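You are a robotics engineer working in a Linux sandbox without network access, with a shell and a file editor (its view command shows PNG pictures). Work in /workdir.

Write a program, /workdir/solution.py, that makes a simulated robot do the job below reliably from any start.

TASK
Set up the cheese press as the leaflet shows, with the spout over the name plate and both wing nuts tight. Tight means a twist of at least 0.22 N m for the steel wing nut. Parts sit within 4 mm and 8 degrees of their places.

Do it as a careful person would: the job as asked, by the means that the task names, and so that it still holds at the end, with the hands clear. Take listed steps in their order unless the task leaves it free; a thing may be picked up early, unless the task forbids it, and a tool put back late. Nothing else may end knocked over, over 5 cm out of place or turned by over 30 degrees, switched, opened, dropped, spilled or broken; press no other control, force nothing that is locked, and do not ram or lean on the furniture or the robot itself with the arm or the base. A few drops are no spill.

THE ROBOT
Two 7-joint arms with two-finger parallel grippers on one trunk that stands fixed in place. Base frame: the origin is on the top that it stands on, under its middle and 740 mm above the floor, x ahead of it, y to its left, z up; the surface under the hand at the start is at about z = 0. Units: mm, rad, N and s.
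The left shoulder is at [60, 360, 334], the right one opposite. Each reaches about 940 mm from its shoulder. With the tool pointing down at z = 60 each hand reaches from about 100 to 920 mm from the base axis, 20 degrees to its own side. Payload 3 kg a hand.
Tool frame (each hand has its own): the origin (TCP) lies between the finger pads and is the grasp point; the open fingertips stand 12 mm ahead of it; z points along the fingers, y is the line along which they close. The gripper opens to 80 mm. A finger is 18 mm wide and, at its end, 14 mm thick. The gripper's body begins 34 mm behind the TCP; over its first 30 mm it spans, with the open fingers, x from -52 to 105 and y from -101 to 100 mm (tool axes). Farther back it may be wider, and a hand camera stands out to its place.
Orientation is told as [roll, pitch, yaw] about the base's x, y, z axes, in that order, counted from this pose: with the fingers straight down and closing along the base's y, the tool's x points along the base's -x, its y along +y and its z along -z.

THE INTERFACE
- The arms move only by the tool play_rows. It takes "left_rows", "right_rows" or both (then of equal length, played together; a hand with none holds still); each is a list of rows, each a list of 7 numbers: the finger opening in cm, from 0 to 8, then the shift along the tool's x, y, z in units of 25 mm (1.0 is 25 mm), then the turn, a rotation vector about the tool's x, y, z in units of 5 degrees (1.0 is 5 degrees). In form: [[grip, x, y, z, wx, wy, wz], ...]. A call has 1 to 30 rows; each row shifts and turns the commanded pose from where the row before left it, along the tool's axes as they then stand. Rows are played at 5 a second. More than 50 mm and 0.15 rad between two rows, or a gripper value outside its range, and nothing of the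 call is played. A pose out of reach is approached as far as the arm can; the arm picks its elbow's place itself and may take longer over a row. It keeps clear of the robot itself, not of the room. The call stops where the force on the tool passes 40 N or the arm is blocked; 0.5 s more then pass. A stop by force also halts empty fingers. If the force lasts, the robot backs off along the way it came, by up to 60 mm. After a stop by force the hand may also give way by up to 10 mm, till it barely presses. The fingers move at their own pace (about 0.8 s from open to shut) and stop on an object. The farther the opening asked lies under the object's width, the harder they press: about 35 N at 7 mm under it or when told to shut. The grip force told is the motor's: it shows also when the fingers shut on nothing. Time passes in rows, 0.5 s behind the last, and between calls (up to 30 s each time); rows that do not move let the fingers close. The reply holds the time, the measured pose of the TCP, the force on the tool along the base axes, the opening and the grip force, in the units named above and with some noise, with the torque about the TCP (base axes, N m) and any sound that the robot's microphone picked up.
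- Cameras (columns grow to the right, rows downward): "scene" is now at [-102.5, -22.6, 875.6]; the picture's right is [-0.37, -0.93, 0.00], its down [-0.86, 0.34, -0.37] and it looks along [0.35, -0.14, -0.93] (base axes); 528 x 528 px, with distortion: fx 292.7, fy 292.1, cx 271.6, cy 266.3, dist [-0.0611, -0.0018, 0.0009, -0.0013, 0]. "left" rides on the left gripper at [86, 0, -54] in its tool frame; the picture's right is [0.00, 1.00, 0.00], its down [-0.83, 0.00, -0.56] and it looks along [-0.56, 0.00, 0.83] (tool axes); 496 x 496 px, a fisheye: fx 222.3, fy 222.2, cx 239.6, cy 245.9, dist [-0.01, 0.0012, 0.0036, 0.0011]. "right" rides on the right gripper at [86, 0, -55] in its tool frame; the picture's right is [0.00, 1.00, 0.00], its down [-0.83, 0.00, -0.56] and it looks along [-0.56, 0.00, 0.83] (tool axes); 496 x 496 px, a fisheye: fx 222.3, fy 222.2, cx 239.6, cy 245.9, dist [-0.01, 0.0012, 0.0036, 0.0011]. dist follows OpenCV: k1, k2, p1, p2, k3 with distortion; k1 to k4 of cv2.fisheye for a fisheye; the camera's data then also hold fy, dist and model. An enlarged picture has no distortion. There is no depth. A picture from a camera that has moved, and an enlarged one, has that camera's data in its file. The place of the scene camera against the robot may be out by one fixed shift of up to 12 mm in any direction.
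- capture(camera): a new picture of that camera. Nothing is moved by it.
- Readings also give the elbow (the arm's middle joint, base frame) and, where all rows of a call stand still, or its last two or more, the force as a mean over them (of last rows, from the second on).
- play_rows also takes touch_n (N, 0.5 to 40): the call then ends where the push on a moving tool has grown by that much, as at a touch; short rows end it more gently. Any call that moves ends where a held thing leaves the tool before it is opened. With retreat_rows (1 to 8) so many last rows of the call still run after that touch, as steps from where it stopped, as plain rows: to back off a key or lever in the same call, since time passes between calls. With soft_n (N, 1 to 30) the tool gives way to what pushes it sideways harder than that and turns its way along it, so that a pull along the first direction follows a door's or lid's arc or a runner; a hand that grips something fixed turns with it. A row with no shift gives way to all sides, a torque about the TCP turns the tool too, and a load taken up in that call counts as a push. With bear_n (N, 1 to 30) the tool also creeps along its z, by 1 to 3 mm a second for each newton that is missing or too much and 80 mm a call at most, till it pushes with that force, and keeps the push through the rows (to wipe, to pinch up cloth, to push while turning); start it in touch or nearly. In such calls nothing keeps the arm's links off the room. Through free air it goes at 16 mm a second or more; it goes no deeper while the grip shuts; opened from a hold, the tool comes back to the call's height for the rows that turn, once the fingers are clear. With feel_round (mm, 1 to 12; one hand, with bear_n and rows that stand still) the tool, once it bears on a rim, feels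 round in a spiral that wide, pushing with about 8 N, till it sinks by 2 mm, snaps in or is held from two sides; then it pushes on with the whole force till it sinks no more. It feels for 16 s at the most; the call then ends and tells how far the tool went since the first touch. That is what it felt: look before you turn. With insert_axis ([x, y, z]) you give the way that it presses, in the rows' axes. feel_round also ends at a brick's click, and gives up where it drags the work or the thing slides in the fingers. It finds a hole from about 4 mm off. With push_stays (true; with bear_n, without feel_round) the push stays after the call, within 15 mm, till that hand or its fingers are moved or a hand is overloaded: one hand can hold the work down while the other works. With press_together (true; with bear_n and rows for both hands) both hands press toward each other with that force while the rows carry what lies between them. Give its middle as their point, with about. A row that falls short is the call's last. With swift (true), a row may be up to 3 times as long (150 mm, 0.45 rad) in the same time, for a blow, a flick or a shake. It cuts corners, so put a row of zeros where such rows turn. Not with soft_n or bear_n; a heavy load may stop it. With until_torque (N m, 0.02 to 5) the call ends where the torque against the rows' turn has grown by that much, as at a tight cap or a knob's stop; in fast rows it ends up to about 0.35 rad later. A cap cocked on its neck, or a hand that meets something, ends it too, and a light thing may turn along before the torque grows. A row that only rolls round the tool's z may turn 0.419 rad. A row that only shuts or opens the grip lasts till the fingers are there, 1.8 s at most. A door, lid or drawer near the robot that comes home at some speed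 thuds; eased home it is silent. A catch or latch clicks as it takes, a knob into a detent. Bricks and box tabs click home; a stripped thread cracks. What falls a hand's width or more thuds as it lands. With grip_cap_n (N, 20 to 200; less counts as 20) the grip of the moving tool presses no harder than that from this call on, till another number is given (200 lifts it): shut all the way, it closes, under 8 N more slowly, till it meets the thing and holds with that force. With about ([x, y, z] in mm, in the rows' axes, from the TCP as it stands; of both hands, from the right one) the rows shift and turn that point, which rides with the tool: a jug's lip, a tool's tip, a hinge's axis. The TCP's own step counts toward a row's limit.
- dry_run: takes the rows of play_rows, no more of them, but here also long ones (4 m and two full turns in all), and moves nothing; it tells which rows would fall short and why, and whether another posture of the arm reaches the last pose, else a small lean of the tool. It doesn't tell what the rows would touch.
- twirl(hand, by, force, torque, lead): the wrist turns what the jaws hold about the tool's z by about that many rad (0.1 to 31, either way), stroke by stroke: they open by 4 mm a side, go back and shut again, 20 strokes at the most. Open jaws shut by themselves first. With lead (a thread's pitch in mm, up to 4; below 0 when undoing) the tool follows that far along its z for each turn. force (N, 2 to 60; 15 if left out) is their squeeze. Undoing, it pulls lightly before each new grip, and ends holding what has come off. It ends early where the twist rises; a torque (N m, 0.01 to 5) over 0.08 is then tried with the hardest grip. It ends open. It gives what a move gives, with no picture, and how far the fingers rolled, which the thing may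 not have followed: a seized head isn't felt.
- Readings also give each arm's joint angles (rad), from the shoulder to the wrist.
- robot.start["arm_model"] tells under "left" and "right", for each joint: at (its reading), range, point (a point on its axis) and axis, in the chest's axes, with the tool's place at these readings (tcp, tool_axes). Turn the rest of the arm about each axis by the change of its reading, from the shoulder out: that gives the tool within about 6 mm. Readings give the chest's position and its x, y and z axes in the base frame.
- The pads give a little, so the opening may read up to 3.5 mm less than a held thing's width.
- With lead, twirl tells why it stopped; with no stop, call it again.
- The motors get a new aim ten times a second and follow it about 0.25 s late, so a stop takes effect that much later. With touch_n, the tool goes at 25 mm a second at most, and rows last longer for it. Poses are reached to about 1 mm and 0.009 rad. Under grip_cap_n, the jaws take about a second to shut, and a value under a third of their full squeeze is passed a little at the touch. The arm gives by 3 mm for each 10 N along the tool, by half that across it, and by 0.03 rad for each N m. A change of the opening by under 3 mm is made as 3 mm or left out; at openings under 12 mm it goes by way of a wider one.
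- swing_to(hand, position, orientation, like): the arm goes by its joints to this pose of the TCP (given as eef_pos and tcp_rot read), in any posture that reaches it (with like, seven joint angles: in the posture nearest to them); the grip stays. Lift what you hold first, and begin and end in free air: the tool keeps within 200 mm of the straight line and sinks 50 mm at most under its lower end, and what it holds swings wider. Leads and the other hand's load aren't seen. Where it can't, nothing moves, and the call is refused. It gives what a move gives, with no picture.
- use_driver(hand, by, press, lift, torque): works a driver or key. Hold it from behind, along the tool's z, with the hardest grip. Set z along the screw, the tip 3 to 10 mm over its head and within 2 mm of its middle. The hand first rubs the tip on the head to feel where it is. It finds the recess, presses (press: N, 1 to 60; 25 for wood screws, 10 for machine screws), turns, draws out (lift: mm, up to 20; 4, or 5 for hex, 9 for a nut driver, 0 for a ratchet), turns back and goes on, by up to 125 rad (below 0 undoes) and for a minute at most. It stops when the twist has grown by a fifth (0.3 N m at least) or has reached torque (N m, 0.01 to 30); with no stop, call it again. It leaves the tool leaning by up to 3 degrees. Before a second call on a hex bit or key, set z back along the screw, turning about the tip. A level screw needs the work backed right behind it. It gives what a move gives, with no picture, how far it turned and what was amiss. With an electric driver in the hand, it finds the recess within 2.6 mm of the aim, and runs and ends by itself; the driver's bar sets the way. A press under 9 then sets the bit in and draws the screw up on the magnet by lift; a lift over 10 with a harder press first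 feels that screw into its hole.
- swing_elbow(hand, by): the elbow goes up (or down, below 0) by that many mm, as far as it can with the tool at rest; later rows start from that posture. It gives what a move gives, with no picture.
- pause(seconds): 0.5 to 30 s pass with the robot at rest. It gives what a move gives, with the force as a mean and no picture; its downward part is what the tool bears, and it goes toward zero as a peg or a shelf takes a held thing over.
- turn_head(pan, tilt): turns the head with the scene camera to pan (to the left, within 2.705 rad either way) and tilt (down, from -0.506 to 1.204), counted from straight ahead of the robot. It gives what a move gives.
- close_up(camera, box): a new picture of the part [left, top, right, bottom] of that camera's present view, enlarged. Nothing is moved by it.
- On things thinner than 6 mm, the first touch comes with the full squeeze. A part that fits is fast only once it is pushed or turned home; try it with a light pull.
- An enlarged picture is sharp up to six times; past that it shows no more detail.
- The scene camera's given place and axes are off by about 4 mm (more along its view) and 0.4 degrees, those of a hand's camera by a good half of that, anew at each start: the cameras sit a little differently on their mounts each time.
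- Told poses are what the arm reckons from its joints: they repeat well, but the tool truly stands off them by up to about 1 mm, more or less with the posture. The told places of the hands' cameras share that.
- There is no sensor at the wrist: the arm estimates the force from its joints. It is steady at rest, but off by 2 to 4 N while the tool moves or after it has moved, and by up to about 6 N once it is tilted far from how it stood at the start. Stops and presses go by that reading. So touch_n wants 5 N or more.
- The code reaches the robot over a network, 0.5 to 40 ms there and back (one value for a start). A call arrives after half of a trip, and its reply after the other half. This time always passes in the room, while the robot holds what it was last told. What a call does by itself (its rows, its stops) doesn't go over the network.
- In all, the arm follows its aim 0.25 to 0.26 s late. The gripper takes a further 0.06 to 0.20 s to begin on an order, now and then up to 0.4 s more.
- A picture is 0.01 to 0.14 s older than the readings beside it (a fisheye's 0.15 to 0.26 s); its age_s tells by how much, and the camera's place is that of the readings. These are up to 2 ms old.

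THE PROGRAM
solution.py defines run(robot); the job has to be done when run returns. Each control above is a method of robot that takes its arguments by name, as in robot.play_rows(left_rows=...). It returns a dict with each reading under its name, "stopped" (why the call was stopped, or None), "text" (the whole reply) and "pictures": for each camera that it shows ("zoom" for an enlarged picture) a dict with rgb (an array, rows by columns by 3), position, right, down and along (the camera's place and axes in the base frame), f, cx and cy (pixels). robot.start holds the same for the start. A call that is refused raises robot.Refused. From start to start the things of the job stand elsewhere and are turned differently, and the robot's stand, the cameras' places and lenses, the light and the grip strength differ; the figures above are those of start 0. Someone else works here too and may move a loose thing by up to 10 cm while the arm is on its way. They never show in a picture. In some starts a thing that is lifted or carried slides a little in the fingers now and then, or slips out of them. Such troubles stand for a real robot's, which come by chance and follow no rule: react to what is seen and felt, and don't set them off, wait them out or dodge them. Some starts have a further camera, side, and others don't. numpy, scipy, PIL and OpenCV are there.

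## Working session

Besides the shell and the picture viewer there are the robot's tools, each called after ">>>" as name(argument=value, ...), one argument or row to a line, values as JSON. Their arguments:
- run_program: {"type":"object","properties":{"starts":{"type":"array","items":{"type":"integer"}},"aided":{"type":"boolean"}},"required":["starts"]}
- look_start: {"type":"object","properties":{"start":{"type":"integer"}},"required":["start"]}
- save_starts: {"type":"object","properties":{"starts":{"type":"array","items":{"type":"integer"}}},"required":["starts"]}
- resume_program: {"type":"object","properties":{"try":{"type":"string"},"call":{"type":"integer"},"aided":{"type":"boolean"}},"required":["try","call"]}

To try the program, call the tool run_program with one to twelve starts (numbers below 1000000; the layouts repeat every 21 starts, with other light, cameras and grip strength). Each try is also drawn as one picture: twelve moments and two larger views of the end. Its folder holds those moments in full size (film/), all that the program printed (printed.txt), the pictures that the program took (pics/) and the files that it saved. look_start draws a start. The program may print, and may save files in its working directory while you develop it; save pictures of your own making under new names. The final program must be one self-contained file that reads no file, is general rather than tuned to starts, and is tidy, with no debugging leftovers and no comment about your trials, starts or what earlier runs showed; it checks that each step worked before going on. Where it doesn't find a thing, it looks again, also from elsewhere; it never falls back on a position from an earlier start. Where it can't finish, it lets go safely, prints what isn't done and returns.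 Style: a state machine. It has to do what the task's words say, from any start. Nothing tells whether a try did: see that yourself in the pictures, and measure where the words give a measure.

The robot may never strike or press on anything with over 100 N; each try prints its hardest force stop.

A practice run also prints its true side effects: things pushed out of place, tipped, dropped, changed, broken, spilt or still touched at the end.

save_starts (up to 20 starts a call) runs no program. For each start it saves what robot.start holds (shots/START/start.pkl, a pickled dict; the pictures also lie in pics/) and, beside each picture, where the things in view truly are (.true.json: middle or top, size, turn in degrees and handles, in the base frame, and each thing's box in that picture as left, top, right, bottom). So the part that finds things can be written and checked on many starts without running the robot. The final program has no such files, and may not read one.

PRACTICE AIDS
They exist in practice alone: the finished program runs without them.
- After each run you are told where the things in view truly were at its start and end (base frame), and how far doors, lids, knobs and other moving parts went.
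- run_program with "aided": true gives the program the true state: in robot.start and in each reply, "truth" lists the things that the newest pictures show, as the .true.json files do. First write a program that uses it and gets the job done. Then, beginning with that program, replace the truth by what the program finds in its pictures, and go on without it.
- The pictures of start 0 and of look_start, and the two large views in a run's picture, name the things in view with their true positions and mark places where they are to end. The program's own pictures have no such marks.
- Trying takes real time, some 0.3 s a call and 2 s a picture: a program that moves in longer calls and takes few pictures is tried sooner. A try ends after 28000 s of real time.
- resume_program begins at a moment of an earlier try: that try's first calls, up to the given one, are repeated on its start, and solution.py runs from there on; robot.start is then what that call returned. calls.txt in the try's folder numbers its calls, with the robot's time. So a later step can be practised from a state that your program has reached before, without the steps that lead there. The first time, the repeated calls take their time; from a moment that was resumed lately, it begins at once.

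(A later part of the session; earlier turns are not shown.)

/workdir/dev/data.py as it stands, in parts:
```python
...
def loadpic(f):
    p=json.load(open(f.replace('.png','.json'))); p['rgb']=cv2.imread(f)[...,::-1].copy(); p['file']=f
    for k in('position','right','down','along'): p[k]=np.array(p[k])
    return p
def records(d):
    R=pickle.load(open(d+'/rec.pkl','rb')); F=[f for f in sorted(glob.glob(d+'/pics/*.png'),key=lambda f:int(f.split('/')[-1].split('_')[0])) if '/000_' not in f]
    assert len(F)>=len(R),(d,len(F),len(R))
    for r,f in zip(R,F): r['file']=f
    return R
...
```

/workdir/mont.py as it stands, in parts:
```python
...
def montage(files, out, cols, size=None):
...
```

```bash
cd /workdir && cat src/c_hand.py src/d_plan.py
```

```text
# ---------------------------------------------------------------------------------------------
# Talking to the robot
# ---------------------------------------------------------------------------------------------
class Link:
    """Calls the robot and keeps its newest readings."""

    def __init__(self, robot):
        self.robot = robot
        self.readings = robot.start

    def call(self, name, **arguments):
        try:
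            reply = getattr(self.robot, name)(**arguments)
        except self.robot.Refused as refusal:
            raise Refusal(f"{name} was refused: {refusal}") from None
        if "left_eef_pos" in reply:
            self.readings = reply
        return reply


class Hand:
    """One arm with its gripper."""

    def __init__(self, link, side):
        self.link, self.side = link, side
        self.chain = Chain(side, link.readings["arm_model"][side]["range"])
        self.opening = 80.0
        self.load = np.zeros((0, 4))
        self.load_tilt = np.pi
        self.aim = self.pose

    def read(self, name):
        return np.array(self.link.readings[f"{self.side}_{name}"], float)

    @property
    def pose(self):
        return Pose(self.read("eef_pos"), Rotation.from_euler("xyz", self.read("tcp_rot")).as_matrix() @ TOOL_DOWN)

    @property
    def q(self):
        return self.read("joint angles")

    @property
    def gap(self):
        return float(self.read("finger_gap"))

    def row(self, shift=(0, 0, 0), spin=(0, 0, 0)):
        return [self.opening / 10, *(float(s) / 25 for s in shift), *(float(np.degrees(s)) / 5 for s in spin)]

    def play(self, rows, **options):
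        """Plays the rows, and keeps track of the commanded pose from which the next ones count."""
        for first in range(0, len(rows), 30):
            batch = rows[first:first + 30]
            reply = self.link.call("play_rows", **{f"{self.side}_rows": batch}, **options)
            if reply["stopped"] or "out of reach" in reply["text"] or "bear_n" in options:
                self.aim = self.pose
                break
            for row in batch:
                self.aim = self.aim @ Pose(np.array(row[1:4]) * 25, turn(row[4:], np.radians(5)))
        return reply

    def rows_to(self, goal, step, swivel=0.13):
        """Rows along the straight way to the goal; fast ones begin and end at half the pace."""
        shift, spin = goal.p - self.aim.p, turn_between(self.aim.R, goal.R)
        count = int(np.ceil(max(np.linalg.norm(shift) / step, np.linalg.norm(spin) / swivel, 1)))
        parts = np.array([0.5] + [1.0] * (count - 1) + [0.5] if count > 1 and step > 6 else [1.0] * count) / count
        rows, rot = [], self.aim.R
        for part in parts:
            rows.append(self.row(rot.T @ shift * part, spin * part))
            rot = rot @ turn(spin, part)
        return rows

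    def move(self, goal, step=30.0):
        """Goes straight to the goal through free air."""
        reply = self.play(self.rows_to(goal, step))
        if reply["stopped"]:
            raise Trouble(f"the {self.side} arm was stopped: {reply['stopped']}")
        if "out of reach" in reply["text"]:
            raise Trouble(f"the {self.side} arm fell short of its aim")

    def settle(self, goal, within=0.4, step=30.0):
        """Goes to the goal and takes out what is left over."""
        self.move(goal, step)
        for _ in range(2):
            off, twist = goal.p - self.pose.p, turn_between(self.pose.R, goal.R)
            if np.linalg.norm(off) < within and np.linalg.norm(twist) < 0.012:
                break
            self.move(self.aim @ Pose(self.aim.R.T @ off * 0.8, turn(twist, 0.6)))

    def feel(self, shift, force=6.0, step=5.0):
        """Shifts the tool slowly; tells whether something was touched on the way."""
        return bool(self.play(self.rows_to(self.aim.shifted(shift), step), touch_n=force)["stopped"])

    def jaws(self, opening, **options):
        self.opening = float(np.clip(opening, 0, 80))
        self.play([self.row()], **options)
        return self.gap

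    def swing(self, q):
        goal = self.chain.pose(q)
        angles = Rotation.from_matrix(goal.R @ TOOL_DOWN).as_euler("xyz")
        reply = self.link.call("swing_to", hand=self.side, position=goal.p.tolist(), orientation=angles.tolist(),
                               like=q.tolist())
        self.aim = self.pose if reply["stopped"] else goal
        if reply["stopped"]:
            raise Trouble(f"the {self.side} arm was stopped: {reply['stopped']}")


# ---------------------------------------------------------------------------------------------
# Planning: postures and ways that keep clear of the room
# ---------------------------------------------------------------------------------------------
PARK = np.array([0.0, -0.28, 0.0, 1.57, 0.0, 2.2, 0.0])
LEAST_CLEARANCE = 3.0
ROBOT_SOLIDS = [prism(0, 0, 0, 1000, 38), prism(5, 0, 0, 140, 62), prism(-70, 0, 790, 1000, 100),
                prism(20, 360, 0, 140, 65, (50, 30)), prism(20, -360, 0, 140, 65, (50, 30)),
                prism(60, 360, 0, 200, 60), prism(60, -360, 0, 200, 60)]


@dataclass
class Reach:
    """A posture from which one of the asked ways can be played as straight rows."""
    cost: float
    index: int
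    entry: np.ndarray
    key: np.ndarray
    clearance: float


class Planner:
    def __init__(self, hands):
        self.hands = hands
        self.solids = {}
        self.random = np.random.default_rng(0)

    def other(self, hand):
        return next(h for h in self.hands if h is not hand)

    def clearance(self, hand, q, gap, load, touches=(), other=None):
        """The least room round the arm in each posture. Fingers and load may meet the things in touches."""
        fingers = np.vstack([FINGER_BALLS + (0, gap / 2, 0, 0)] * 2)
        fingers[len(FINGER_BALLS):, 1] *= -1
        carried = np.vstack([HAND_BALLS, fingers, load])
        centres = hand.chain.balls(q, carried)
        radii = np.r_[LINK_BALLS[:, 4], carried[:, 3]]
        links, body = len(LINK_BALLS), len(LINK_BALLS) + len(HAND_BALLS)
        joint = LINK_BALLS[:, 0]
        margin = np.r_[np.where(joint < 5, 12.0, 5.0), np.zeros(len(carried))]

        firm = [solid for name, solids in self.solids.items() if name not in touches for solid in solids]
        room = prism_distance(centres, firm)
        room[:, :body] = np.minimum(room[:, :body], prism_distance(
            centres[:, :body], [solid for name in touches for solid in self.solids.get(name, ())]))
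        above = slice(0, body if "table" in touches else None)
        room[:, above] = np.minimum(room[:, above], centres[:, above, 2])

        mate = self.other(hand)
        mate_hand = np.array([(0, -55, -75, 62), (0, 55, -75, 62), (80, 0, -70, 35), (0, 0, -15, 55)], float)
        mate_centres = mate.chain.balls((mate.q if other is None else other)[None], mate_hand)[0]
        mate_solids = [prism(*c[:2], c[2] - r, c[2] + r, r)
                       for c, r in zip(mate_centres, np.r_[LINK_BALLS[:, 4], mate_hand[:, 3]])]
        moving = slice(int((joint < 1).sum()), None)
        free = slice(int((joint < 2).sum()), None)
        room[:, moving] = np.minimum(room[:, moving], prism_distance(centres[:, moving], mate_solids) - 15)
        room[:, free] = np.minimum(room[:, free], prism_distance(centres[:, free], ROBOT_SOLIDS) - 6)
        least = (room - radii - margin).min(1)

        wrist, trunk, forearm = links - 8, int((joint < 2).sum()), int((joint < 5).sum())
        for far, near, bonus in ((slice(wrist, None), slice(0, trunk), -8), (slice(links, None), slice(trunk, forearm), 5)):
            a, b = centres[:, far].astype(np.float32), centres[:, near].astype(np.float32)
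            square = (a * a).sum(2)[:, :, None] + (b * b).sum(2)[:, None] - 2 * a @ b.transpose(0, 2, 1)
            apart = np.sqrt(np.maximum(square, 0)) - radii[far, None] - radii[near]
            least = np.minimum(least, apart.min((1, 2)) + bonus)
        return least

    def reaches(self, hand, ways, gap, load=np.zeros((0, 4)), touches=(), costs=None, other=None):
        """Ranks postures for the ways. Each way lists poses from its innermost one out to its entry."""
        chain = hand.chain
        p = np.array([[pose.p for pose in way] for way in ways])
        rot = np.array([[pose.R for pose in way] for way in ways])
        q, index = chain.guesses(p[:, 0], rot[:, 0])
        q, good = chain.solve(q, p[index, 0], rot[index, 0], 14)
        good &= chain.slack(q) > 0.04
        q, index = q[good], index[good]
        if len(q):
            good = self.clearance(hand, q, gap, load, touches, other) > LEAST_CLEARANCE
            q, index = q[good], index[good]
        path = q[:, None]
        for leg in range(1, p.shape[1]):
            if not len(path):
                break
            length = np.linalg.norm(p[:, leg] - p[:, leg - 1], axis=1).max() / 30
            angle = np.linalg.norm(turn_between(rot[0, leg - 1], rot[0, leg])) / 0.2
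            more, good = chain.follow(path[:, -1], p[index, leg], rot[index, leg], int(max(length, angle)) + 1)
            good &= chain.slack(more).min(1) > 0.04
            path, index = np.concatenate([path, more[:, 1:]], 1)[good], index[good]
        if not len(path):
            return []
        room = self.clearance(hand, path.reshape(-1, 7), gap, load, touches, other).reshape(len(path), -1).min(1)
        key, entry = path[:, 0], path[:, -1]
        cost = (np.maximum(0, 28 - room) ** 2 / 120 + 25 * np.maximum(0, 0.35 - chain.slack(path).min(1)) ** 2
                + 0.35 * key[:, 2] ** 2 + 0.2 * key[:, 4] ** 2 + 0.08 * np.abs(entry - hand.q).sum(1))
        if costs is not None:
            cost += np.asarray(costs)[index]
        return [Reach(cost[k], index[k], entry[k], key[k], room[k]) for k in np.argsort(cost) if room[k] > LEAST_CLEARANCE]

    def route(self, hand, goal):
        """Postures that lead from the present one to the goal by straight moves of the joints, or None."""
        chain, ends = hand.chain, np.array([hand.q, goal])
        end_p, end_rot = chain.tool(ends)
        end_room = self.clearance(hand, ends, hand.gap, hand.load) - 2
        steepest = np.cos(np.arccos(-end_rot[:, 2, 2].max()) + hand.load_tilt) if len(hand.load) else -1.0

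        def free(q, room):
            p, rot = chain.tool(q)
            need = (end_room + 0.15 * np.linalg.norm(p[:, None] - end_p, axis=2)).min(1)
            clear = self.clearance(hand, q, hand.gap, hand.load) >= np.minimum(need, room)
            return clear & (-rot[:, 2, 2] >= steepest) & (p[:, 2] > end_p[:, 2].min() - 25)

        def free_legs(starts, stops, room):
            starts, stops = np.broadcast_arrays(np.atleast_2d(starts), np.atleast_2d(stops))
            good = np.ones(len(starts), bool)
            for step in (0.3, 0.03):
                legs = [np.linspace(a, b, int(np.abs(b - a).max() / step) + 2) for a, b in zip(starts[good], stops[good])]
                if legs:
                    firsts = np.cumsum([0] + [len(leg) for leg in legs[:-1]])
                    good[good] = np.logical_and.reduceat(free(np.vstack(legs), room), firsts)
            return good

        def length(a, b):
            return np.linalg.norm((a - b) * (1, 1, 1, 1, 0.5, 0.5, 0.2), axis=-1)

        if free_legs(*ends, 20)[0]:
            return list(ends)
        rises = np.tile([60.0, 140, 220, 300, 380], 2)[:, None] * UP
        lifted = chain.follow(ends.repeat(5, 0), end_p.repeat(5, 0) + rises, end_rot.repeat(5, 0), 6)[0][:, -1]
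        for room, count, spread in ((20, 12, 0.15), (18, 70, 0.3), (10, 140, 0.5), (5, 240, 0.7)):
            first, last = lifted[self.random.integers(0, 5, count)], lifted[self.random.integers(5, 10, count)]
            vias = first + (last - first) * self.random.random((count, 1)) + self.random.normal(0, spread, (count, 7))
            if len(hand.load):
                p, rot = chain.tool(vias)
                vias = chain.solve(vias, p, np.array([tool_down(heading(-r[:, 0])) for r in rot]), 3)[0]
            vias = np.vstack([lifted, np.clip(vias, chain.low + 0.1, chain.high - 0.1)])
            vias = vias[free(vias, room)]
            if not len(vias):
                continue
            near, far = free_legs(ends[0], vias, room), free_legs(vias, goal, room)
            pairs = np.array([(a, b) for a in np.flatnonzero(near) for b in np.flatnonzero(far)], int).reshape(-1, 2)
            a, b = vias[pairs[:, 0]], vias[pairs[:, 1]]
            order = np.argsort(length(ends[0], a) + length(a, b) + length(b, goal) + 0.5 * (pairs[:, 0] != pairs[:, 1]))
            for batch in np.array_split(order[:160], 8):
                for k in batch[free_legs(a[batch], b[batch], room)]:
                    return [ends[0], a[k], b[k], goal]
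        return None

    def leg(self, hand, goal, halvings=3):
        """Swings along a checked leg, in halves where it bows or is refused; tells whether the arm kept to it."""
        p = hand.chain.tool(np.linspace(hand.q, goal, 13))[0]
        bow = np.linalg.norm(p - np.linspace(p[0], p[-1], 13), axis=1).max()
        if not halvings or (bow < 130 and min(p[0, 2], p[-1, 2]) - p[:, 2].min() < 30):
            try:
                hand.swing(goal)
                return np.abs(hand.q - goal).max() < 0.35
            except Refusal:
                if not halvings:
                    hand.move(hand.chain.pose(goal))
                    return np.abs(hand.q - goal).max() < 0.35
        return self.leg(hand, (hand.q + goal) / 2, halvings - 1) and self.leg(hand, goal, halvings - 1)

    def travel(self, hand, goal):
        """Takes the arm to the posture, planning anew where it strays."""
        for _ in range(3):
            way = self.route(hand, goal)
            if way is None:
                break
            if all(self.leg(hand, b) for a, b in zip(way, way[1:]) if np.abs(a - b).max() > 0.01):
                return
        raise Refusal(f"no free way for the {hand.side} arm")

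    def enter(self, hand, reaches):
        """Takes the arm to the entry of the best reach that it can get to."""
        for reach in reaches[:5]:
            try:
                self.travel(hand, reach.entry)
                return reach
            except Refusal:
                continue
        raise Refusal(f"the {hand.side} arm cannot get there")

    def park(self, hand):
        if np.abs(hand.q - PARK).max() > 0.1:
            self.travel(hand, PARK)
```

```bash
cd /workdir && cat dev/aid.py dev/exp.py dev/data.py dev/pv.py dev/t1.py dev/c1.py
```

```text
import time as _time
np.set_printoptions(precision=2,suppress=True,linewidth=200)
_LOG=[None]
def log(*a):
    if _LOG[0] is None: _LOG[0]=open('log.txt','w')
    print(*a,file=_LOG[0],flush=True)
_call=Link.call
_N=[0]
def _logged(self,name,**kw):
    t=_time.time(); _N[0]+=1
    try: r=_call(self,name,**kw)
    except Trouble as e:
        log('  #%d'%_N[0],name,'REFUSED',e,kw if name=='swing_to' else ''); raise
    if 'truth' in r and r['truth']: self.truth=r['truth']
    h=kw.get('hand') or ('left' if 'left_rows' in kw else 'right' if 'right_rows' in kw else None)
    if h and h+'_eef_pos' in r:
        ex=[l[:230] for l in r['text'].split('\n') if not l.startswith(('xx','left_','right_','chest','head','time','left joints','right joints'))]
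        opt={k:v for k,v in kw.items() if k not in('left_rows','right_rows','hand','position','orientation','like')}
        log('  #%d %s %s t%.1f p%s r%s F%s T%s g%.1f/%.0f'%(_N[0],name[:5],h[0],r['time'],r[h+'_eef_pos'],r[h+'_tcp_rot'],r[h+'_wrist_force'],r[h+'_wrist_torque'],r[h+'_finger_gap'],r[h+'_grasp_force']),opt or '',ex or '', 'qerr %.2f'%np.abs(np.array(r[h+'_joint angles'])-kw['like']).max() if 'like' in kw else '',np.array(r[h+'_joint angles']) if 'like' in kw else '')
    return r
Link.call=_logged
def true_things(truth,name): return [t for t in truth if t['name']==name]
def true_solids(truth):
    S={}
    for i,t in enumerate(truth):
        x,y,_=t['centre']; a=np.radians(t['yaw']); sx,sy,sz=t['size']; z0,z1=t['foot_top_z']; n=t['name']
        F=flat(x,y,0,a)
        if n=='press base':
            S['board']=[prism(x,y,0,BOARD_TOP,0,BOARD_HALF,a)]
            S['rods']=[prism(*F.apply([s*ROD_X,0,0])[:2],0,ROD_TOP,ROD_R+1) for s in(-1,1)]
        elif n=='cheese press leaflet':
            S[n]=[prism(*F.apply([0,(v-96)/2+48,0])[:2],0,h,5,(210,(96-v)/2),a) for v,h in((-96,55),(-64,110),(-32,165),(0,215),(32,265))]
        elif n in('canning jar','curd hoop','follower disc','pusher block','press spring'):
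            S[n+str(i)]=[prism(x,y,z0,z1,sx/2+1)]
        elif n=='steel wing nut': S[n+str(i)]=[prism(x,y,z0,z1,1,(21,11.5),a)]
        else: S[n+str(i)]=[prism(x,y,z0,z1,1,(sx/2,sy/2),a)]
    S['walls']=[prism(1275,0,0,2000,0,(500,2000)),prism(0,1640,0,2000,0,(2000,1000))]
    return S
def key_of(S,name,p):
    return min((k for k in S if k.startswith(name)),key=lambda k:np.hypot(S[k][0][0]-p[0],S[k][0][1]-p[1]))
def proj(pic,P):
    d=np.array(P,float)-pic['position']
    x,y,z=d@pic['right'],d@pic['down'],d@pic['along']
    if pic.get('model')=='fisheye':
        r=np.hypot(x,y)+1e-9; th=np.arctan2(r,z); return pic['cx']+pic['f']*th*x/r, pic['cy']+pic['f']*th*y/r
    return pic['cx']+pic['f']*x/z, pic['cy']+pic['f']*y/z
def snap(link,cam,P=None,half=42,full=False):
    pic=link.call('capture',camera=cam)['pictures'][cam]
    if P is not None:
        u,v=proj(pic,P); link.call('close_up',camera=cam,box=[int(u-half),int(v-half),int(u+half),int(v+half)])
def guard(seconds):
    import threading,os,sys
    def stop():
        print('GUARD: out of real time',flush=True)
        import faulthandler; faulthandler.dump_traceback(file=sys.stdout); sys.stdout.flush(); os._exit(3)
    t=threading.Timer(seconds,stop); t.daemon=True; t.start()
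def setup(robot,seconds=600):
    if seconds: guard(seconds)
    link=Link(robot); link.truth=robot.start.get('truth')
    if 'arm_model' not in link.readings:
        link.readings=dict(link.readings,arm_model={h:{'range':[[-2.86234, 2.86234], [-1.72788, 1.72788], [-2.86234, 2.86234], [0.10472, 3.03687], [-2.86234, 2.86234], [-0.57596, 3.12414], [-3.64774, 2.07694]]} for h in('left','right')})
    L,R=Hand(link,'left'),Hand(link,'right')
    for h in(L,R): h.opening=0. if h.read('grasp_force')>5 else min(h.gap,80.)
    return link,L,R,Planner([L,R])
Y=np.arange(24)*np.pi/12
def choose(pl,hands,G,picks,puts,gap,key,touch,hover,pen):
    out=[]
    for h in hands:
        W=[(i,P@g) for i,g in enumerate(G) for P in picks]; V=[(i,P@g) for i,g in enumerate(G) for P in puts]
        a=pl.reaches(h,[[w,w.shifted(UP*90)] for i,w in W],gap,touches=(key,'table'),other=PARK); b=pl.reaches(h,[[w,w.shifted(UP*hover)] for i,w in V],gap,touches=touch,other=PARK)
        A={};Bb={}
        for r in a: A.setdefault(W[r.index][0],r)
        for r in b: Bb.setdefault(V[r.index][0],r)
        out+=[(A[i].cost+Bb[i].cost+pen[i],h,G[i],A[i],W[A[i].index][1],Bb[i],V[Bb[i].index][1]) for i in A if i in Bb]
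    return min(out,key=lambda o:o[0])
def tt(link,name): return [(t['centre'],t['yaw'],t['tilt'],t['foot_top_z']) for t in true_things(link.truth,name)]
def transfer(link,pl,name,P,G,pen,picks,puts,gap,touch,hover,load,zoom,depth=6):
    S=pl.solids; key=key_of(S,name,P.p)
    for _ in range(3):
        c,h,g,ra,w,rb,v=choose(pl,pl.hands,G,picks,puts,gap,key,touch,hover,pen); print('==',name,h.side,c,g.p,ra.key,ra.clearance,rb.key,rb.clearance)
        pl.park(pl.other(h)); h.jaws(gap); pl.enter(h,[ra]); snap(link,h.side)
        t=min(true_things(link.truth,name),key=lambda t:np.hypot(*(t['centre'][:2]-P.p[:2])))
        N=flat(*t['centre'][:2],0,np.radians(t['yaw']))@flat(0,14 if name=='drip tray' else 0)
        if np.linalg.norm(N.p-P.p)<2: break
        print('MOVED',N.p-P.p); picks=[N@P.inverse()@k for k in picks]; P=N
    h.settle(w.shifted(UP*15)); h.feel(UP*-15); h.jaws(0); del S[key]
    h.move(w.shifted(UP*90),15); snap(link,h.side,h.pose.p,zoom); print(tt(link,name),'expect',(h.pose@g.inverse()).p)
    h.load=np.column_stack([g.inverse().apply(load[:,:3]),load[:,3]])
    h.load_tilt=.35 if name in('drip tray','curd hoop') else .9
    pl.enter(h,[rb]); h.settle(v.shifted(UP*min(hover,{'press beam':62,'press spring':60,'pusher block':28,'follower disc':30}.get(name,20))))
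    snap(link,h.side,h.pose.p,zoom); print(tt(link,name),'expect',(h.pose@g.inverse()).p)
    h.feel(UP*(v.p[2]-depth-h.aim.p[2])); print('contact at',(h.pose@g.inverse()).p); h.play([h.row()]*3)
    h.jaws(gap); h.load=np.zeros((0,4)); h.move(v.shifted(UP*hover)); snap(link,h.side); print(tt(link,name),'goal',(v@g.inverse()).p)
def balls(pts,r): return np.column_stack([pts,np.full(len(pts),r)])
import glob,pickle,json,cv2,numpy as np
def loadpic(f):
    p=json.load(open(f.replace('.png','.json'))); p['rgb']=cv2.imread(f)[...,::-1].copy(); p['file']=f
    for k in('position','right','down','along'): p[k]=np.array(p[k])
    return p
def records(d):
    R=pickle.load(open(d+'/rec.pkl','rb')); F=[f for f in sorted(glob.glob(d+'/pics/*.png'),key=lambda f:int(f.split('/')[-1].split('_')[0])) if '/000_' not in f]
    assert len(F)>=len(R),(d,len(F),len(R))
    for r,f in zip(R,F): r['file']=f
    return R
def all_truth(R):
    S={}
    for r in R:
        for t in r['truth'] or []:
            if not any(u['name']==t['name'] and np.linalg.norm(np.subtract(u['centre'],t['centre']))<4 for u in S.values()): S[len(S)]=t
    return list(S.values())
SURVEYS=[d[:-8] for d in sorted(glob.glob('/workdir/runs/0[23][890]_start*/rec.pkl'))]
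import json, cv2, numpy as np, sys
sys.path.insert(0,'/workdir'); sys.path.insert(0,'/workdir/dev')
from mont import montage
from x0 import rpy2R, down, rot
np.set_printoptions(precision=2,suppress=True,linewidth=160)
def load(f):
    p=json.load(open(f.replace('.png','.json'))); p['rgb']=cv2.imread(f)[...,::-1].copy()
    for k in('position','right','down','along'): p[k]=np.array(p[k])
    return p
def proj(pic,P):
    d=P-pic['position']
    x,y,z=d@pic['right'],d@pic['down'],d@pic['along']
    k=pic.get('dist')
    if pic.get('model')=='fisheye':
        r=np.hypot(x,y)+1e-9; th=np.arctan2(r,z); td=th*(1+k[0]*th**2+k[1]*th**4+k[2]*th**6+k[3]*th**8)
        a,b=x/r*td,y/r*td
    else:
        a,b=x/z,y/z
        if k is not None:
            r2=a*a+b*b; g=1+k[0]*r2+k[1]*r2*r2+k[4]*r2**3
            a,b=a*g+2*k[2]*a*b+k[3]*(r2+2*a*a), b*g+k[2]*(r2+2*b*b)+2*k[3]*a*b
    return np.stack([pic['cx']+pic['f']*a, pic['cy']+pic.get('fy',pic['f'])*b],-1)
def back(pic,u,v,z):
    d=pic['along']+pic['right']*(u-pic['cx'])/pic['f']+pic['down']*(v-pic['cy'])/pic['f']
    return pic['position']+d*(z-pic['position'][2])/d[2]
def rect(pic,o,eu,ev,ur,vr,s,grid=10):
    U,V=np.meshgrid(np.arange(ur[0],ur[1],1/s),np.arange(vr[0],vr[1],1/s))
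    P=np.array(o)+U[...,None]*np.array(eu)+V[...,None]*np.array(ev)
    uv=proj(pic,P).astype(np.float32)
    im=cv2.remap(pic['rgb'][...,::-1],uv[...,0],uv[...,1],cv2.INTER_CUBIC)
    ov=im.copy()
    for u in range(int(np.ceil(ur[0]/grid))*grid,int(ur[1]),grid):
        x=int(round((u-ur[0])*s)); cv2.line(ov,(x,0),(x,im.shape[0]),(0,0,255) if u==0 else (255,255,0),1)
    for v in range(int(np.ceil(vr[0]/grid))*grid,int(vr[1]),grid):
        y=int(round((v-vr[0])*s)); cv2.line(ov,(0,y),(im.shape[1],y),(0,0,255) if v==0 else (255,255,0),1)
    return cv2.addWeighted(im,0.7,ov,0.3,0)
import sys; sys.path[:0]=['/workdir','/workdir/dev']
from data import *; from pv import proj; from mont import montage
def mosaic(R,cam):
    X,Y=np.meshgrid(np.arange(-80,800,1.),np.arange(950,-850,-1.)); P=np.stack([X,Y,0*X],-1); out=np.zeros(X.shape+(3,),np.uint8)
    pics=[loadpic(r['file']) for r in R if r['cam']==cam and r['tag'] in('park','tile')]
    for p in sorted(pics,key=lambda p:p['f']):
        uv=proj(p,P).astype(np.float32); ok=(uv>1).all(-1)&(uv<494).all(-1)&((P-p['position'])@p['along']>0)
        out[ok]=cv2.remap(p['rgb'],uv[...,0],uv[...,1],cv2.INTER_LINEAR)[ok]
    return out,[round(p['f']) for p in pics]
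ims=[]
for d in (SURVEYS[0],SURVEYS[9],SURVEYS[-1]):
    for cam in('left','right'):
        m,f=mosaic(records(d),cam); print(f); ims.append(cv2.resize(m.transpose(1,0,2)[::-1,:,::-1],None,fx=.45,fy=.45,interpolation=cv2.INTER_AREA))
montage(ims,'pics/m1.png',2); print(len(SURVEYS))
import pickle
REC=[]
def shot(link,cam,tag,box=None):
    r=link.call('capture',camera=cam) if box is None else link.call('close_up',camera=cam,box=[int(b) for b in box])
    pic=r['pictures'][cam if box is None else 'zoom']
    REC.append(dict(tag=tag,cam=cam,zoom=box is not None,truth=r.get('truth'),readings={k:v for k,v in link.readings.items() if k.startswith(('left_','right_'))}))
    pickle.dump(REC,open('rec.pkl','wb')); return pic
def box_of(pic,pts,n):
    uv=np.array([proj(pic,p) for p in pts]); c=(uv.min(0)+uv.max(0))/2; h=min((uv.max(0)-uv.min(0)).max()/2,n/2-1); c=np.clip(c,h,n-1-h)
    return [c[0]-h,c[1]-h,c[0]+h,c[1]+h]
def run(robot):
    link,L,R,pl=setup(robot,500); T=list(robot.start['truth'])
    link.call('play_rows',left_rows=[L.row((0,0,-s)) for s in(20,40,40,40,20)],right_rows=[R.row((0,0,-s)) for s in(20,40,40,40,20)])
    L.aim,R.aim=L.pose,R.pose
    for h in sorted((L,R),key=lambda h:-abs(h.pose.p[1])): pl.park(h)
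    link.call('turn_head',pan=0,tilt=1.2)
    seen={}
    def note():
        for t in link.truth: seen[(t['name'],tuple(t['centre']))]=t
    for h,s in((L,1),(R,-1)):
        pic=shot(link,h.side,'park'); note()
        for x in(180,580):
            for y in(-250,140,560):
                shot(link,h.side,'tile',box_of(pic,[(x+a,s*y+b,0) for a in(-230,230) for b in(-230,230)],496))
        shot(link,h.side,'fingers80',box_of(pic,h.pose.apply([(0,-58,0),(0,58,0)]),496))
        h.jaws(30); shot(link,h.side,'fingers30',box_of(pic,h.pose.apply([(0,-30,0),(0,30,0)]),496))
    pic=shot(link,'scene','park'); note()
    for y in(-300,300): shot(link,'scene','tile',box_of(pic,[(350+a,y+b,0) for a in(-330,330) for b in(-330,330)],528))
    T=list(seen.values()); pl.solids=true_solids(T); rng=np.random.default_rng(int(abs(T[0]['centre'][0])))
    pl.solids['walls']=[prism(1275,0,0,2000,0,(500,2000)),prism(0,1600,0,2000,0,(2000,1000))]
    jobs=[t for t in T if t['name'] not in('canning jar','cheese press leaflet')]
    jobs.sort(key=lambda t:t['centre'][1])
    for i,t in enumerate(jobs):
        h=R if i<len(jobs)*.55 else L
        z={'press base':290,'curd hoop':160}.get(t['name'],120); span=max(t['size'][:2])/2+22
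        lean=rng.choice([0,.3,.7]) if 'nut' in t['name'] else rng.choice([0,0,.3])
        ways=[[Pose(at_height(t['centre'],z),tool_down(a,lean))] for a in Y[::2]]
        try:
            pl.park(pl.other(h)); pl.enter(h,pl.reaches(h,ways,30,other=PARK))
        except Trouble as e: log('skip',e); continue
        pic=shot(link,h.side,t['name'])
        shot(link,h.side,t['name'],box_of(pic,[np.array(t['centre'])+(a,b,c) for a in(-span,span) for b in(-span,span) for c in(-10,10)],496))
```

```bash
cd /workdir && cat dev/c2.py dev/nutx.py dev/feas.py mont.py; ls runs
```

```text
import pickle
REC=[]
def shot(link,cam,tag,box=None):
    r=link.call('capture',camera=cam) if box is None else link.call('close_up',camera=cam,box=[int(b) for b in box])
    pic=r['pictures'][cam if box is None else 'zoom']
    REC.append(dict(tag=tag,cam=cam,zoom=box is not None,truth=r.get('truth'),readings={k:v for k,v in link.readings.items() if k.startswith(('left_','right_'))}))
    pickle.dump(REC,open('rec.pkl','wb')); return pic
def box_of(pic,pts,n):
    uv=np.array([proj(pic,p) for p in pts]); c=(uv.min(0)+uv.max(0))/2; h=min((uv.max(0)-uv.min(0)).max()/2,n/2-1); c=np.clip(c,h,n-1-h)
    return [c[0]-h,c[1]-h,c[0]+h,c[1]+h]
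def look(link,h,tag,pts=None):
    pic=shot(link,h.side,tag)
    if pts is not None: shot(link,h.side,tag,box_of(pic,pts,496))
def cube(p,r): return [np.array(p)+(a,b,c) for a in(-r,r) for b in(-r,r) for c in(-r/2,r/2)]
def nearest(link,name,p):
    ts=true_things(link.truth,name); return min(ts,key=lambda t:np.linalg.norm(t['centre']-p)) if ts else None
def rel(link,h,name):
    t=nearest(link,name,h.pose.p); return t and (h.pose.inverse().apply(t['centre']).round(1).tolist(),t['tilt'],round(float(np.degrees(wrap(np.radians(t['yaw'])-h.pose.yaw)))),h.gap)
def transfer(link,pl,name,P,G,pen,picks,puts,gap,touch,hover,load,zoom,depth=6):
    S=pl.solids; key=key_of(S,name,P.p)
    for _ in range(3):
        c,h,g,ra,w,rb,v=choose(pl,pl.hands,G,picks,puts,gap,key,touch,hover,pen); log('==',name,h.side,c,g.p,ra.key,ra.clearance,rb.key,rb.clearance)
        pl.park(pl.other(h)); h.jaws(gap); pl.enter(h,[ra]); look(link,h,'table '+name)
        t=nearest(link,name,P.p); N=flat(*t['centre'][:2],0,np.radians(t['yaw']))@flat(0,14 if name=='drip tray' else 0)
        if np.linalg.norm(N.p-P.p)<2:
            h.settle(w.shifted(UP*15)); h.feel(UP*-15); look(link,h,'low '+name)
            t=nearest(link,name,P.p); N=flat(*t['centre'][:2],0,np.radians(t['yaw']))@flat(0,14 if name=='drip tray' else 0)
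            if np.linalg.norm(N.p-P.p)<2: break
            log('LATE'); h.move(w.shifted(UP*90))
        log('!MOVED',name,N.p-P.p,N.yaw-P.yaw,t['tilt']); picks=[N@P.inverse()@k for k in picks]; P=N
        S[key]=true_solids([t]).popitem()[1] if False else [s for k,s in true_solids([t]).items() if k!='walls'][0]
    h.jaws(0); del S[key]; g0=h.gap
    r=h.play(h.rows_to(w.shifted(UP*90),15)); look(link,h,'held '+name,cube(h.pose.p,zoom)); log('!REL lifted',name,g0,rel(link,h,name),r['stopped'])
    if r['stopped']: return False
    h.load=np.column_stack([g.inverse().apply(load[:,:3]),load[:,3]])
    h.load_tilt=.35 if name in('drip tray','curd hoop') else .9
    try:
        pl.enter(h,[rb]); h.settle(v.shifted(UP*min(hover,{'press beam':82,'press spring':60,'pusher block':28,'follower disc':36,'curd hoop':30}.get(name,25))))
    except Trouble as e:
        log('!TROUBLE',name,e,h.pose.p); link.call('pause',seconds=2); look(link,h,'lost '+name); log('!AT',tt(link,name)); return False
    look(link,h,'over '+name,cube(h.pose.p,zoom)); log('!REL over  ',name,g0,rel(link,h,name))
    h.feel(UP*(v.p[2]-depth-h.aim.p[2])); log('!contact',name,(h.pose@g.inverse()).p-(v@g.inverse()).p); h.play([h.row()]*2)
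    h.jaws(gap); h.load=np.zeros((0,4)); h.move(v.shifted(UP*min(hover,90))); look(link,h,'placed '+name); t=nearest(link,name,v.p); log('!placed',name,t and (t['centre']-(v@g.inverse()).p,t['tilt'],t['foot_top_z']))
    h.move(v.shifted(UP*hover)); return True
def run(robot):
    link,L,R,pl=setup(robot,900)
    link.call('play_rows',left_rows=[L.row((0,0,-s)) for s in(20,40,40,40,20)],right_rows=[R.row((0,0,-s)) for s in(20,40,40,40,20)])
    L.aim,R.aim=L.pose,R.pose
    for h in sorted((L,R),key=lambda h:-abs(h.pose.p[1])): pl.park(h)
    seen={}
    for h,s in((L,1),(R,-1)):
        pic=shot(link,h.side,'park')
        for t in link.truth: seen[(t['name'],tuple(t['centre']))]=t
        for x in(180,580):
            for y in(-250,140,560): shot(link,h.side,'tile',box_of(pic,[(x+a,s*y+b,0) for a in(-230,230) for b in(-230,230)],496))
        h.jaws(30); shot(link,h.side,'fingers30',box_of(pic,h.pose.apply([(0,-30,0),(0,30,0)]),496))
    T=list(seen.values()); pl.solids=S=true_solids(T)
    ys=[j['centre'][1]+730 for j in true_things(T,'canning jar') if j['centre'][0]==620]+[j['centre'][1]-280 for j in true_things(T,'canning jar') if j['centre'][0]==690]
    S['walls']=[prism(1275,0,0,2000,0,(500,2000)),prism(0,1650+(ys[0] if ys else 0),0,2000,0,(2000,1000))]
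    b=true_things(T,'press base')[0]; B=flat(*b['centre'][:2],0,np.radians(b['yaw']))
    def at(name,k=0,off=0):
        t=true_things(T,name)[k]; return flat(*t['centre'][:2],0,np.radians(t['yaw']))@flat(0,off)
    sym=lambda P:[P@flat(0,0,0,a) for a in Y]
    LE=(0,.3,-.3,.55); PE=[0,1,1.1,2.5]
    def go(*a):
        try: return transfer(link,pl,*a)
        except (Trouble,ValueError) as e: log('!FAIL',a[0],e); return False
    P=at('drip tray',0,14)
    G=[Pose(np.array([65*np.cos(a),65*np.sin(a),22.]),tool_down(a+f)) for a in np.radians(np.r_[-65:246:15]) for f in(np.pi/2,-np.pi/2)]
    if not go('drip tray',P,G,[0]*len(G),[P],[B@flat(0,0,32)],16,('board',),230,balls(circle(50,10,8),18),70): return
    P=at('curd hoop')
    if not go('curd hoop',P,[Pose(np.array([0,44.5,70.]),tool_down(f,l)) for f in(0,np.pi) for l in LE[:3]],PE[:3]*2,sym(P),sym(B@flat(0,0,36)),16,('board',),230,balls(np.vstack([circle(30,15,6),circle(30,55,6)]),18),60): return
    S['stack']=[prism(*B.p[:2],0,52,67),prism(*B.p[:2],0,111,47)]
    P=at('follower disc')
    if not go('follower disc',P,[Pose(UP*30,tool_down(0,l)) for l in LE[:3]],PE[:3],sym(P),sym(B@flat(0,0,84)),45,('stack',),170,balls(circle(30,10,6),14),45,3): return
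    P=at('pusher block')
    if not go('pusher block',P,[Pose(UP*42,tool_down(0,l)) for l in LE],PE,sym(P),sym(B@flat(0,0,96)),70,('stack',),150,balls(np.array([[0,0,18.]]),25),40,3): return
    P=at('press beam')
    if not go('press beam',P,[Pose(UP*17,tool_down(f,l)) for f in(0,np.pi) for l in(.3,0,-.3)],[0,1,2]*2,[P],[B@flat(0,0,148,a) for a in(0,np.pi)],60,(),100,balls(np.array([[x,0,11.] for x in range(-96,97,24)]),19),50,3): return
    S['beam']=[prism(*B.p[:2],100,174,1,BEAM_HALF,B.yaw)]
    for k,x in((0,-88),(1,88)):
        P=at('press spring',k)
        if not go('press spring',P,[Pose(UP*29,tool_down(0,l)) for l in LE],PE,sym(P),sym(B@flat(x,0,170)),40,('rods','beam'),85,balls(np.array([[0,0,9.]]),11),25,-1): return
def room0():
    T=[dict(name=n,centre=c,yaw=y,size=s,foot_top_z=[0,s[2]]) for n,c,y,s in [('press base',[311,-94,110],-93,[250,170,220]),('drip tray',[203,157,10],-54,[132,160,20]),('cheese press leaflet',[653,-365,133],-91,[420,193,265]),('canning jar',[690,280,84],0,[90,90,168]),('canning jar',[620,-730,63],0,[80,80,126]),('canning jar',[680,400,63],0,[80,80,126])]]
    S=true_solids(T); B=flat(311,-94,0,np.radians(-93))
    S['stack']=[prism(*B.p[:2],0,52,67),prism(*B.p[:2],0,111,47)]; S['beam']=[prism(*B.p[:2],100,174,1,BEAM_HALF,B.yaw)]
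    return S,B
def nutgrip(a,f,xc=4.,zc=7.5):
    z=-np.array([0,np.sin(a),np.cos(a)]); y=np.array([f,0,0.]); x=np.cross(y,z); R=np.column_stack([x,y,z])
    s=-np.sign(x[1]) if a>0 else 0
    return Pose(np.array([0,0,16.5])-R@np.array([s*xc,0,zc]),R)
def nuts(link): return true_things(link.truth,'steel wing nut')
def near(link,p): return min(nuts(link),key=lambda t:np.linalg.norm(t['centre']-p))
def tilted(x,y,yaw,rho): return Pose(np.array([x,y,8.5*np.sin(rho)]),yawed(yaw)@turn((1,0,0),rho))
def standup(link,pl,t,spots):
    N=flat(*t['centre'][:2],0,np.radians(t['yaw']))@Pose(np.array([0,11.5,8.5]),turn((1,0,0),np.pi/2))
    G=[nutgrip(np.radians(a),f) for a in(45,55) for f in(1,-1)]
    puts=[tilted(x,y,a,np.radians(r)) for x,y in spots for a in Y[::2] for r in(15,)]
    c,h,g,ra,w,rb,v=choose(pl,pl.hands,G,[N],puts,56,'none',('table',),80,[0,0,1,1]); print('==',h.side,c,g.p,ra.key,ra.clearance,rb.key,rb.clearance)
    pl.park(pl.other(h)); h.jaws(56); pl.enter(h,[ra]); snap(link,h.side,N.p,40)
    h.settle(w.shifted(UP*15)); snap(link,h.side,N.p,60); h.feel(UP*-15); h.jaws(0); h.move(w.shifted(UP*90),15); snap(link,h.side,h.pose.p,60); print(near(link,h.pose.p))
    h.load=np.array([[0,0,10,15.]]); h.load_tilt=.9; pl.enter(h,[rb]); h.move(v.shifted(UP*10)); h.feel(UP*-13,5,2); print('contact',(h.pose@g.inverse()).p,(v@g.inverse()).p)
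    snap(link,h.side,h.pose.p,60); h.jaws(56); h.load=np.zeros((0,4)); h.move(v.shifted(UP*80)); snap(link,h.side,v.p,40); t=near(link,v.p); print(t)
    return t
def regrasp(link,pl,t,rod):
    N=flat(*t['centre'][:2],0,np.radians(t['yaw'])); g=Pose(UP*20,tool_down(np.pi/2))
    c,h,g,ra,w,rb,v=choose(pl,pl.hands,[g],[N,N@flat(0,0,0,np.pi)],[rod@flat(0,0,205,a) for a in Y],56,'none',('rods','beam'),50,[0]); print('==',h.side,c,g.p,ra.key,ra.clearance,rb.key,rb.clearance)
    pl.park(pl.other(h)); h.jaws(56); pl.enter(h,[ra]); snap(link,h.side,N.p,40)
    h.settle(w.shifted(UP*25)); snap(link,h.side,N.p+UP*10,50); h.feel(UP*-25); h.jaws(0); h.move(w.shifted(UP*90),15); snap(link,h.side,h.pose.p,50); print(near(link,h.pose.p),h.pose.p)
    h.load=np.array([[0,0,10,15.]]); pl.enter(h,[rb]); h.settle(v.shifted(UP*21)); snap(link,h.side,h.pose.p+UP*-15,50); print(near(link,h.pose.p),h.pose.p)
    return h
def state(link):
    link.call('capture',camera='scene'); print('ST',[(t['name'][6:],t['centre'],t['yaw'],t['tilt'],t['foot_top_z']) for t in link.truth if t['name'] in('steel wing nut','press spring','press beam','press base') and t['centre'][2]>30])
def direct(link,pl,t,rod,off=(0,0,0),AA=(45,62,75,90)):
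    N=flat(*t['centre'][:2],0,np.radians(t['yaw']))@Pose(np.array([0,11.5,8.5]),turn((1,0,0),np.pi/2))
    G=[nutgrip(np.radians(a),f,4*(90-a)/45,4.5+2.3*min(1,(90-a)/28)) for a in AA for f in(1,-1)]
    c,h,g,ra,w,rb,v=choose(pl,pl.hands,G,[N],[rod@flat(0,0,209,a) for a in Y],56,'none',('rods','beam'),45,[0]*8); print('==',h.side,c,g.p,g.R,ra.key,ra.clearance,rb.key,rb.clearance)
    pl.park(pl.other(h)); h.jaws(56); pl.enter(h,[ra]); snap(link,h.side,N.p,40)
    print(near(link,N.p)); h.jaws(20); h.settle(w.shifted(UP*22)); h.feel(UP*-12.5); h.move(w.shifted(UP*22),5); h.jaws(56); snap(link,h.side,N.p,50); print('levelled',near(link,N.p))
    h.feel(UP*-22); h.jaws(0); h.move(w.shifted(UP*90),15); snap(link,h.side,h.pose.p,60); print(near(link,h.pose.p),h.gap)
    h.load=np.array([[0,0,10,15.]]); h.load_tilt=1.5; pl.enter(h,[rb]); h.settle(v.shifted(UP*17+off)); snap(link,h.side,rod.p+UP*225,50); print(near(link,h.pose.p))
    h.feel(UP*-20,5,2); print('contact',(h.pose@g.inverse()).p,(v@g.inverse()).p)
    if (h.pose@g.inverse()).p[2]>213:
        h.play([h.row()]*3,bear_n=6,feel_round=5,insert_axis=(h.aim.R.T@-UP).tolist()); print('felt',(h.pose@g.inverse()).p); state(link)
    snap(link,h.side,rod.p+UP*220,50); h.jaws(56); h.load=np.zeros((0,4)); h.move(v.shifted(UP*45)); state(link)
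    return (v@g.inverse()).yaw

def relay(link,pl,t,spot):
    N=flat(*t['centre'][:2],0,np.radians(t['yaw']))
    G=[Pose(np.array([0,-3,8.5]),tool_down(a,l))@Pose(-np.array([-4*l/.78,0,7.5]),np.eye(3)) for a in(np.pi/6,7*np.pi/6) for l in(0,.26,-.26,.52,-.48)]
    c,h,g,ra,w,rb,v=choose(pl,pl.hands,G,[N],[flat(*spot,0,a) for a in Y[::3]],50,'none',('table',),70,[0]*len(G)); print('==',h.side,c,g.p,ra.key,ra.clearance,rb.key,rb.clearance)
    pl.park(pl.other(h)); h.jaws(50); pl.enter(h,[ra]); h.settle(w.shifted(UP*15)); h.feel(UP*-15); h.jaws(0); h.move(w.shifted(UP*90),15); snap(link,h.side,h.pose.p,60); print(near(link,h.pose.p))
    h.load=np.array([[0,0,10,25.]]); h.load_tilt=1.5; pl.enter(h,[rb]); h.move(v.shifted(UP*10)); h.feel(UP*-11,5,2); h.jaws(50); h.load=np.zeros((0,4)); h.move(v.shifted(UP*70)); snap(link,h.side); t=near(link,v.p); print(t); return t
def engage(link,pl,p,yaw,hands):
    out=[]
    ways=[[Pose(at_height(p,228.5),tool_down(yaw+np.pi/2+f-k*np.pi/3)) for k in(3,2,1,0)]+[Pose(at_height(p,275),tool_down(yaw+np.pi/2+f))] for f in(0,np.pi)]
    for h in hands: out+=[(r.cost,h,r) for r in pl.reaches(h,ways,56,touches=('rods','beam'),other=PARK)]
    c,h,r=min(out,key=lambda o:o[0]); print('==',h.side,c,r.key,r.entry,r.clearance)
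    pl.park(pl.other(h)); h.jaws(52); pl.enter(h,[r]); h.settle(ways[r.index][3],step=10); return h
def stroke(h,parts=1,**kw):
    h.jaws(0); z0=h.pose.p[2]; T=[h.read('wrist_torque')[2]]; y0=h.pose.yaw; g=[h.gap]; stop=None
    for k in range(parts):
        stop=h.play([h.row(spin=(0,0,np.pi/8))]*(8//parts),**kw)['stopped']; T.append(h.read('wrist_torque')[2]); g.append(h.gap)
        if stop: break
    print('STROKE',h.side,'z %.1f %.1f'%(z0,h.pose.p[2]),'T',np.array(T),'turned %.2f'%((y0-h.pose.yaw+.3)%(2*np.pi)-.3),'gap',g,'F',h.read('wrist_force'),h.q,stop and stop[:60])
    return stop
def back(h):
    h.opening=52; h.play([h.row()]+[h.row(spin=(0,0,-np.pi/8))]*8+[h.row((0,0,.625))])
import pickle,sys,json,glob
exec(''.join(open(f'/workdir/src/{n}.py').read() for n in('a_head','b_kin','c_hand','d_plan'))+open('/workdir/dev/aid.py').read())
sys.path.insert(0,'/workdir'); from lay import things
class FR:
    def __init__(s,st): s.start=st
def mock(s):
    st=pickle.load(open(f'/workdir/shots/{s}/start.pkl','rb'))
    for h in('left','right'): st[h+'_joint angles']=PARK.tolist()
    link,L,R,pl=setup(FR(st),0); T=things(s); pl.solids=true_solids(T)
    b=true_things(T,'press base')[0]; B=flat(*b['centre'][:2],0,np.radians(b['yaw']))
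    hp=st['head pan, tilt']; lf=true_things(T,'canning jar')
    shift={-730:0,-530:200,-330:400}
    ys=[j['centre'][1]+730 for j in lf if j['centre'][0]==620]+[j['centre'][1]-280 for j in lf if j['centre'][0]==690]
    pl.solids['walls']=[prism(1275,0,0,2000,0,(500,2000)),prism(0,1650+(ys[0] if ys else 400),0,2000,0,(2000,1000))]
    return L,R,pl,T,B
Y=np.arange(12)*np.pi/6
def best(rs):
    d={}
    for r in rs: d.setdefault(r.index,r)
    return d
def combo(pl,hands,G,picks,puts,gap,key,touch,hover,pen):
    out=[]
    for h in hands:
        W=[(i,P@g) for i,g in enumerate(G) for P in picks]; V=[(i,P@g) for i,g in enumerate(G) for P in puts]
        a=pl.reaches(h,[[w,w.shifted(UP*90)] for i,w in W],gap,touches=(key,'table')); b=pl.reaches(h,[[w,w.shifted(UP*hover)] for i,w in V],gap,touches=touch)
        A={};Bb={}
        for r in a: A.setdefault(W[r.index][0],r)
        for r in b: Bb.setdefault(V[r.index][0],r)
        c=[(A[i].cost+Bb[i].cost+pen[i],i) for i in A if i in Bb]
        if c:
            cc,i=min(c); out.append('%s %4.1f(%2d,%2d|%.1f)'%(h.side[0],cc,A[i].clearance,Bb[i].clearance,pen[i]))
        else: out.append('%s ---%s%s         '%(h.side[0],'P' if A else '-','D' if Bb else '-'))
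    return ' '.join(out)
if __name__=='__main__':
  for s in range(20):
    L,R,pl,T,B=mock(s); S=pl.solids; H=(L,R); line=[]
    leans=(0,.3,-.3,.55); pen=[0,1,1.1,2.5]
    def one(name,G,pen,sym,z,gap,touch,hover,off=0,at=(0,)):
        for t,x in zip(true_things(T,name),at):
            P=flat(*t['centre'][:2],0,np.radians(t['yaw']))@flat(0,off); key=key_of(S,name,P.p)
            picks=[P@flat(0,0,0,a) for a in (sym if name!='press beam' else [0])]; puts=[B@flat(x,0,z,a) for a in sym]
            line.append(name.split()[-1][:4]+' '+combo(pl,H,G,picks,puts,gap,key,touch,hover,pen)); del S[key]
    GG=[(Pose(np.array([65*np.cos(a),65*np.sin(a),19.]),tool_down(a+f,l)),p) for a in np.radians(np.r_[-65:246:15]) for f in(np.pi/2,-np.pi/2) for l,p in zip(leans,pen)]
    one('drip tray',[g for g,p in GG],[p for g,p in GG],[0],24,16,('board',),230,14)
    GG=[(Pose(np.array([0,44.5,72.]),tool_down(f,l)),p) for f in(0,np.pi) for l,p in zip(leans,pen)]
    one('curd hoop',[g for g,p in GG],[p for g,p in GG],np.arange(24)*np.pi/12,26,16,('board',),230)
    one('follower disc',[Pose(UP*30,tool_down(0,l)) for l in leans],pen,np.arange(24)*np.pi/12,78,45,(),170)
    one('pusher block',[Pose(UP*42,tool_down(0,l)) for l in leans],pen,np.arange(24)*np.pi/12,93,70,(),150)
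    one('press beam',[Pose(UP*17,tool_down(f,l)) for f in(0,np.pi) for l in(.3,.5,0,-.3)],[0,1,0,1]*2,[0,np.pi],145,60,(),90)
    one('press spring',[Pose(UP*29,tool_down(0,l)) for l in leans],pen,Y,167,40,('rods',),80,at=(88,-88))
    print(s,'\n  '+'\n  '.join(' | '.join(line[i:i+4]) for i in (0,4)),flush=True)
import sys, cv2, numpy as np
def montage(files, out, cols, size=None):
    ims=[]
    for f in files:
        im=cv2.imread(f) if isinstance(f,str) else f
        if size: im=cv2.resize(im,(size,size),interpolation=cv2.INTER_AREA)
        if isinstance(f,str):
            cv2.putText(im,'/'.join(f.split('/')[-3:]).replace('/pics','').replace('.png',''),(3,14),cv2.FONT_HERSHEY_SIMPLEX,0.45,(0,255,255),1)
        ims.append(im)
    h=max(i.shape[0] for i in ims); w=max(i.shape[1] for i in ims)
    rows=(len(ims)+cols-1)//cols
    M=np.zeros((rows*h,cols*w,3),np.uint8)
    for i,im in enumerate(ims):
        M[(i//cols)*h:(i//cols)*h+im.shape[0],(i%cols)*w:(i%cols)*w+im.shape[1]]=im
    cv2.imwrite(out,M)
if __name__=='__main__':
    montage(sys.argv[4:],sys.argv[1],int(sys.argv[2]),int(sys.argv[3]) or None)
002_start0
003_start0
004_start0
005_start0
006_start0
007_start0
008_start0
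009_start0
010_start0
011_start0
012_start0
013_start0
014_start0
015_start0
016_start0
017_start0
018_start0
019_start0
020_start0
021_start0
022_start0
023_start0
024_start0
025_start0
026_start0
027_start0
028_start22
028_start23
028_start24
028_start25
029_start26
029_start27
029_start28
029_start29
029_start30
029_start31
029_start32
029_start33
029_start34
029_start36
029_start37
029_start40
030_start26
030_start29
030_start30
030_start35
030_start38
030_start39
030_start43
030_start45
030_start48
030_start52
030_start54
030_start57
```

```bash
cd /workdir && python - <<'E'
import sys; sys.path[:0]=['/workdir','/workdir/dev']
from data import *; from mont import montage
R=records('runs/029_start31')
print([(r['tag'],r['cam'][0],int(r['zoom'])) for r in R])
montage([r['file'] for r in R if r['tag'] in('park','tile') and r['cam']!='scene'],'pics/m1.png',5,380)
print(R[0]['truth'][0]); p=loadpic(R[1]['file']); print({k:v for k,v in p.items() if k!='rgb'})
E
```

```text
[('park', 'l', 0), ('tile', 'l', 1), ('tile', 'l', 1), ('tile', 'l', 1), ('tile', 'l', 1), ('tile', 'l', 1), ('tile', 'l', 1), ('fingers80', 'l', 1), ('fingers30', 'l', 1), ('park', 'r', 0), ('tile', 'r', 1), ('tile', 'r', 1), ('tile', 'r', 1), ('tile', 'r', 1), ('tile', 'r', 1), ('tile', 'r', 1), ('fingers80', 'r', 1), ('fingers30', 'r', 1), ('park', 's', 0), ('tile', 's', 1), ('tile', 's', 1), ('steel wing nut', 'r', 0), ('steel wing nut', 'r', 1), ('press spring', 'r', 0), ('press spring', 'r', 1), ('press beam', 'r', 0), ('press beam', 'r', 1), ('press spring', 'r', 0), ('press spring', 'r', 1), ('steel wing nut', 'r', 0), ('steel wing nut', 'r', 1), ('press base', 'l', 0), ('press base', 'l', 1), ('pusher block', 'l', 0), ('pusher block', 'l', 1), ('drip tray', 'l', 0), ('drip tray', 'l', 1)]
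{'name': 'press base', 'centre': [363.0, -135.0, 110.0], 'size': [250.0, 170.0, 220.0], 'yaw': -105.0, 'tilt': 0, 'foot_top_z': [0.0, 220.0]}
{'position': array([348.1, 360. , 701.7]), 'right': array([ 1.0e-04,  1.0e+00, -3.3e-03]), 'down': array([9.691e-01, 8.000e-04, 2.465e-01]), 'along': array([ 0.2465, -0.0032, -0.9691]), 'f': 246.0, 'cx': 527.4, 'cy': 527.4, 'age_s': 0.17, 'file': 'runs/029_start31/pics/007_zoom.png'}
```

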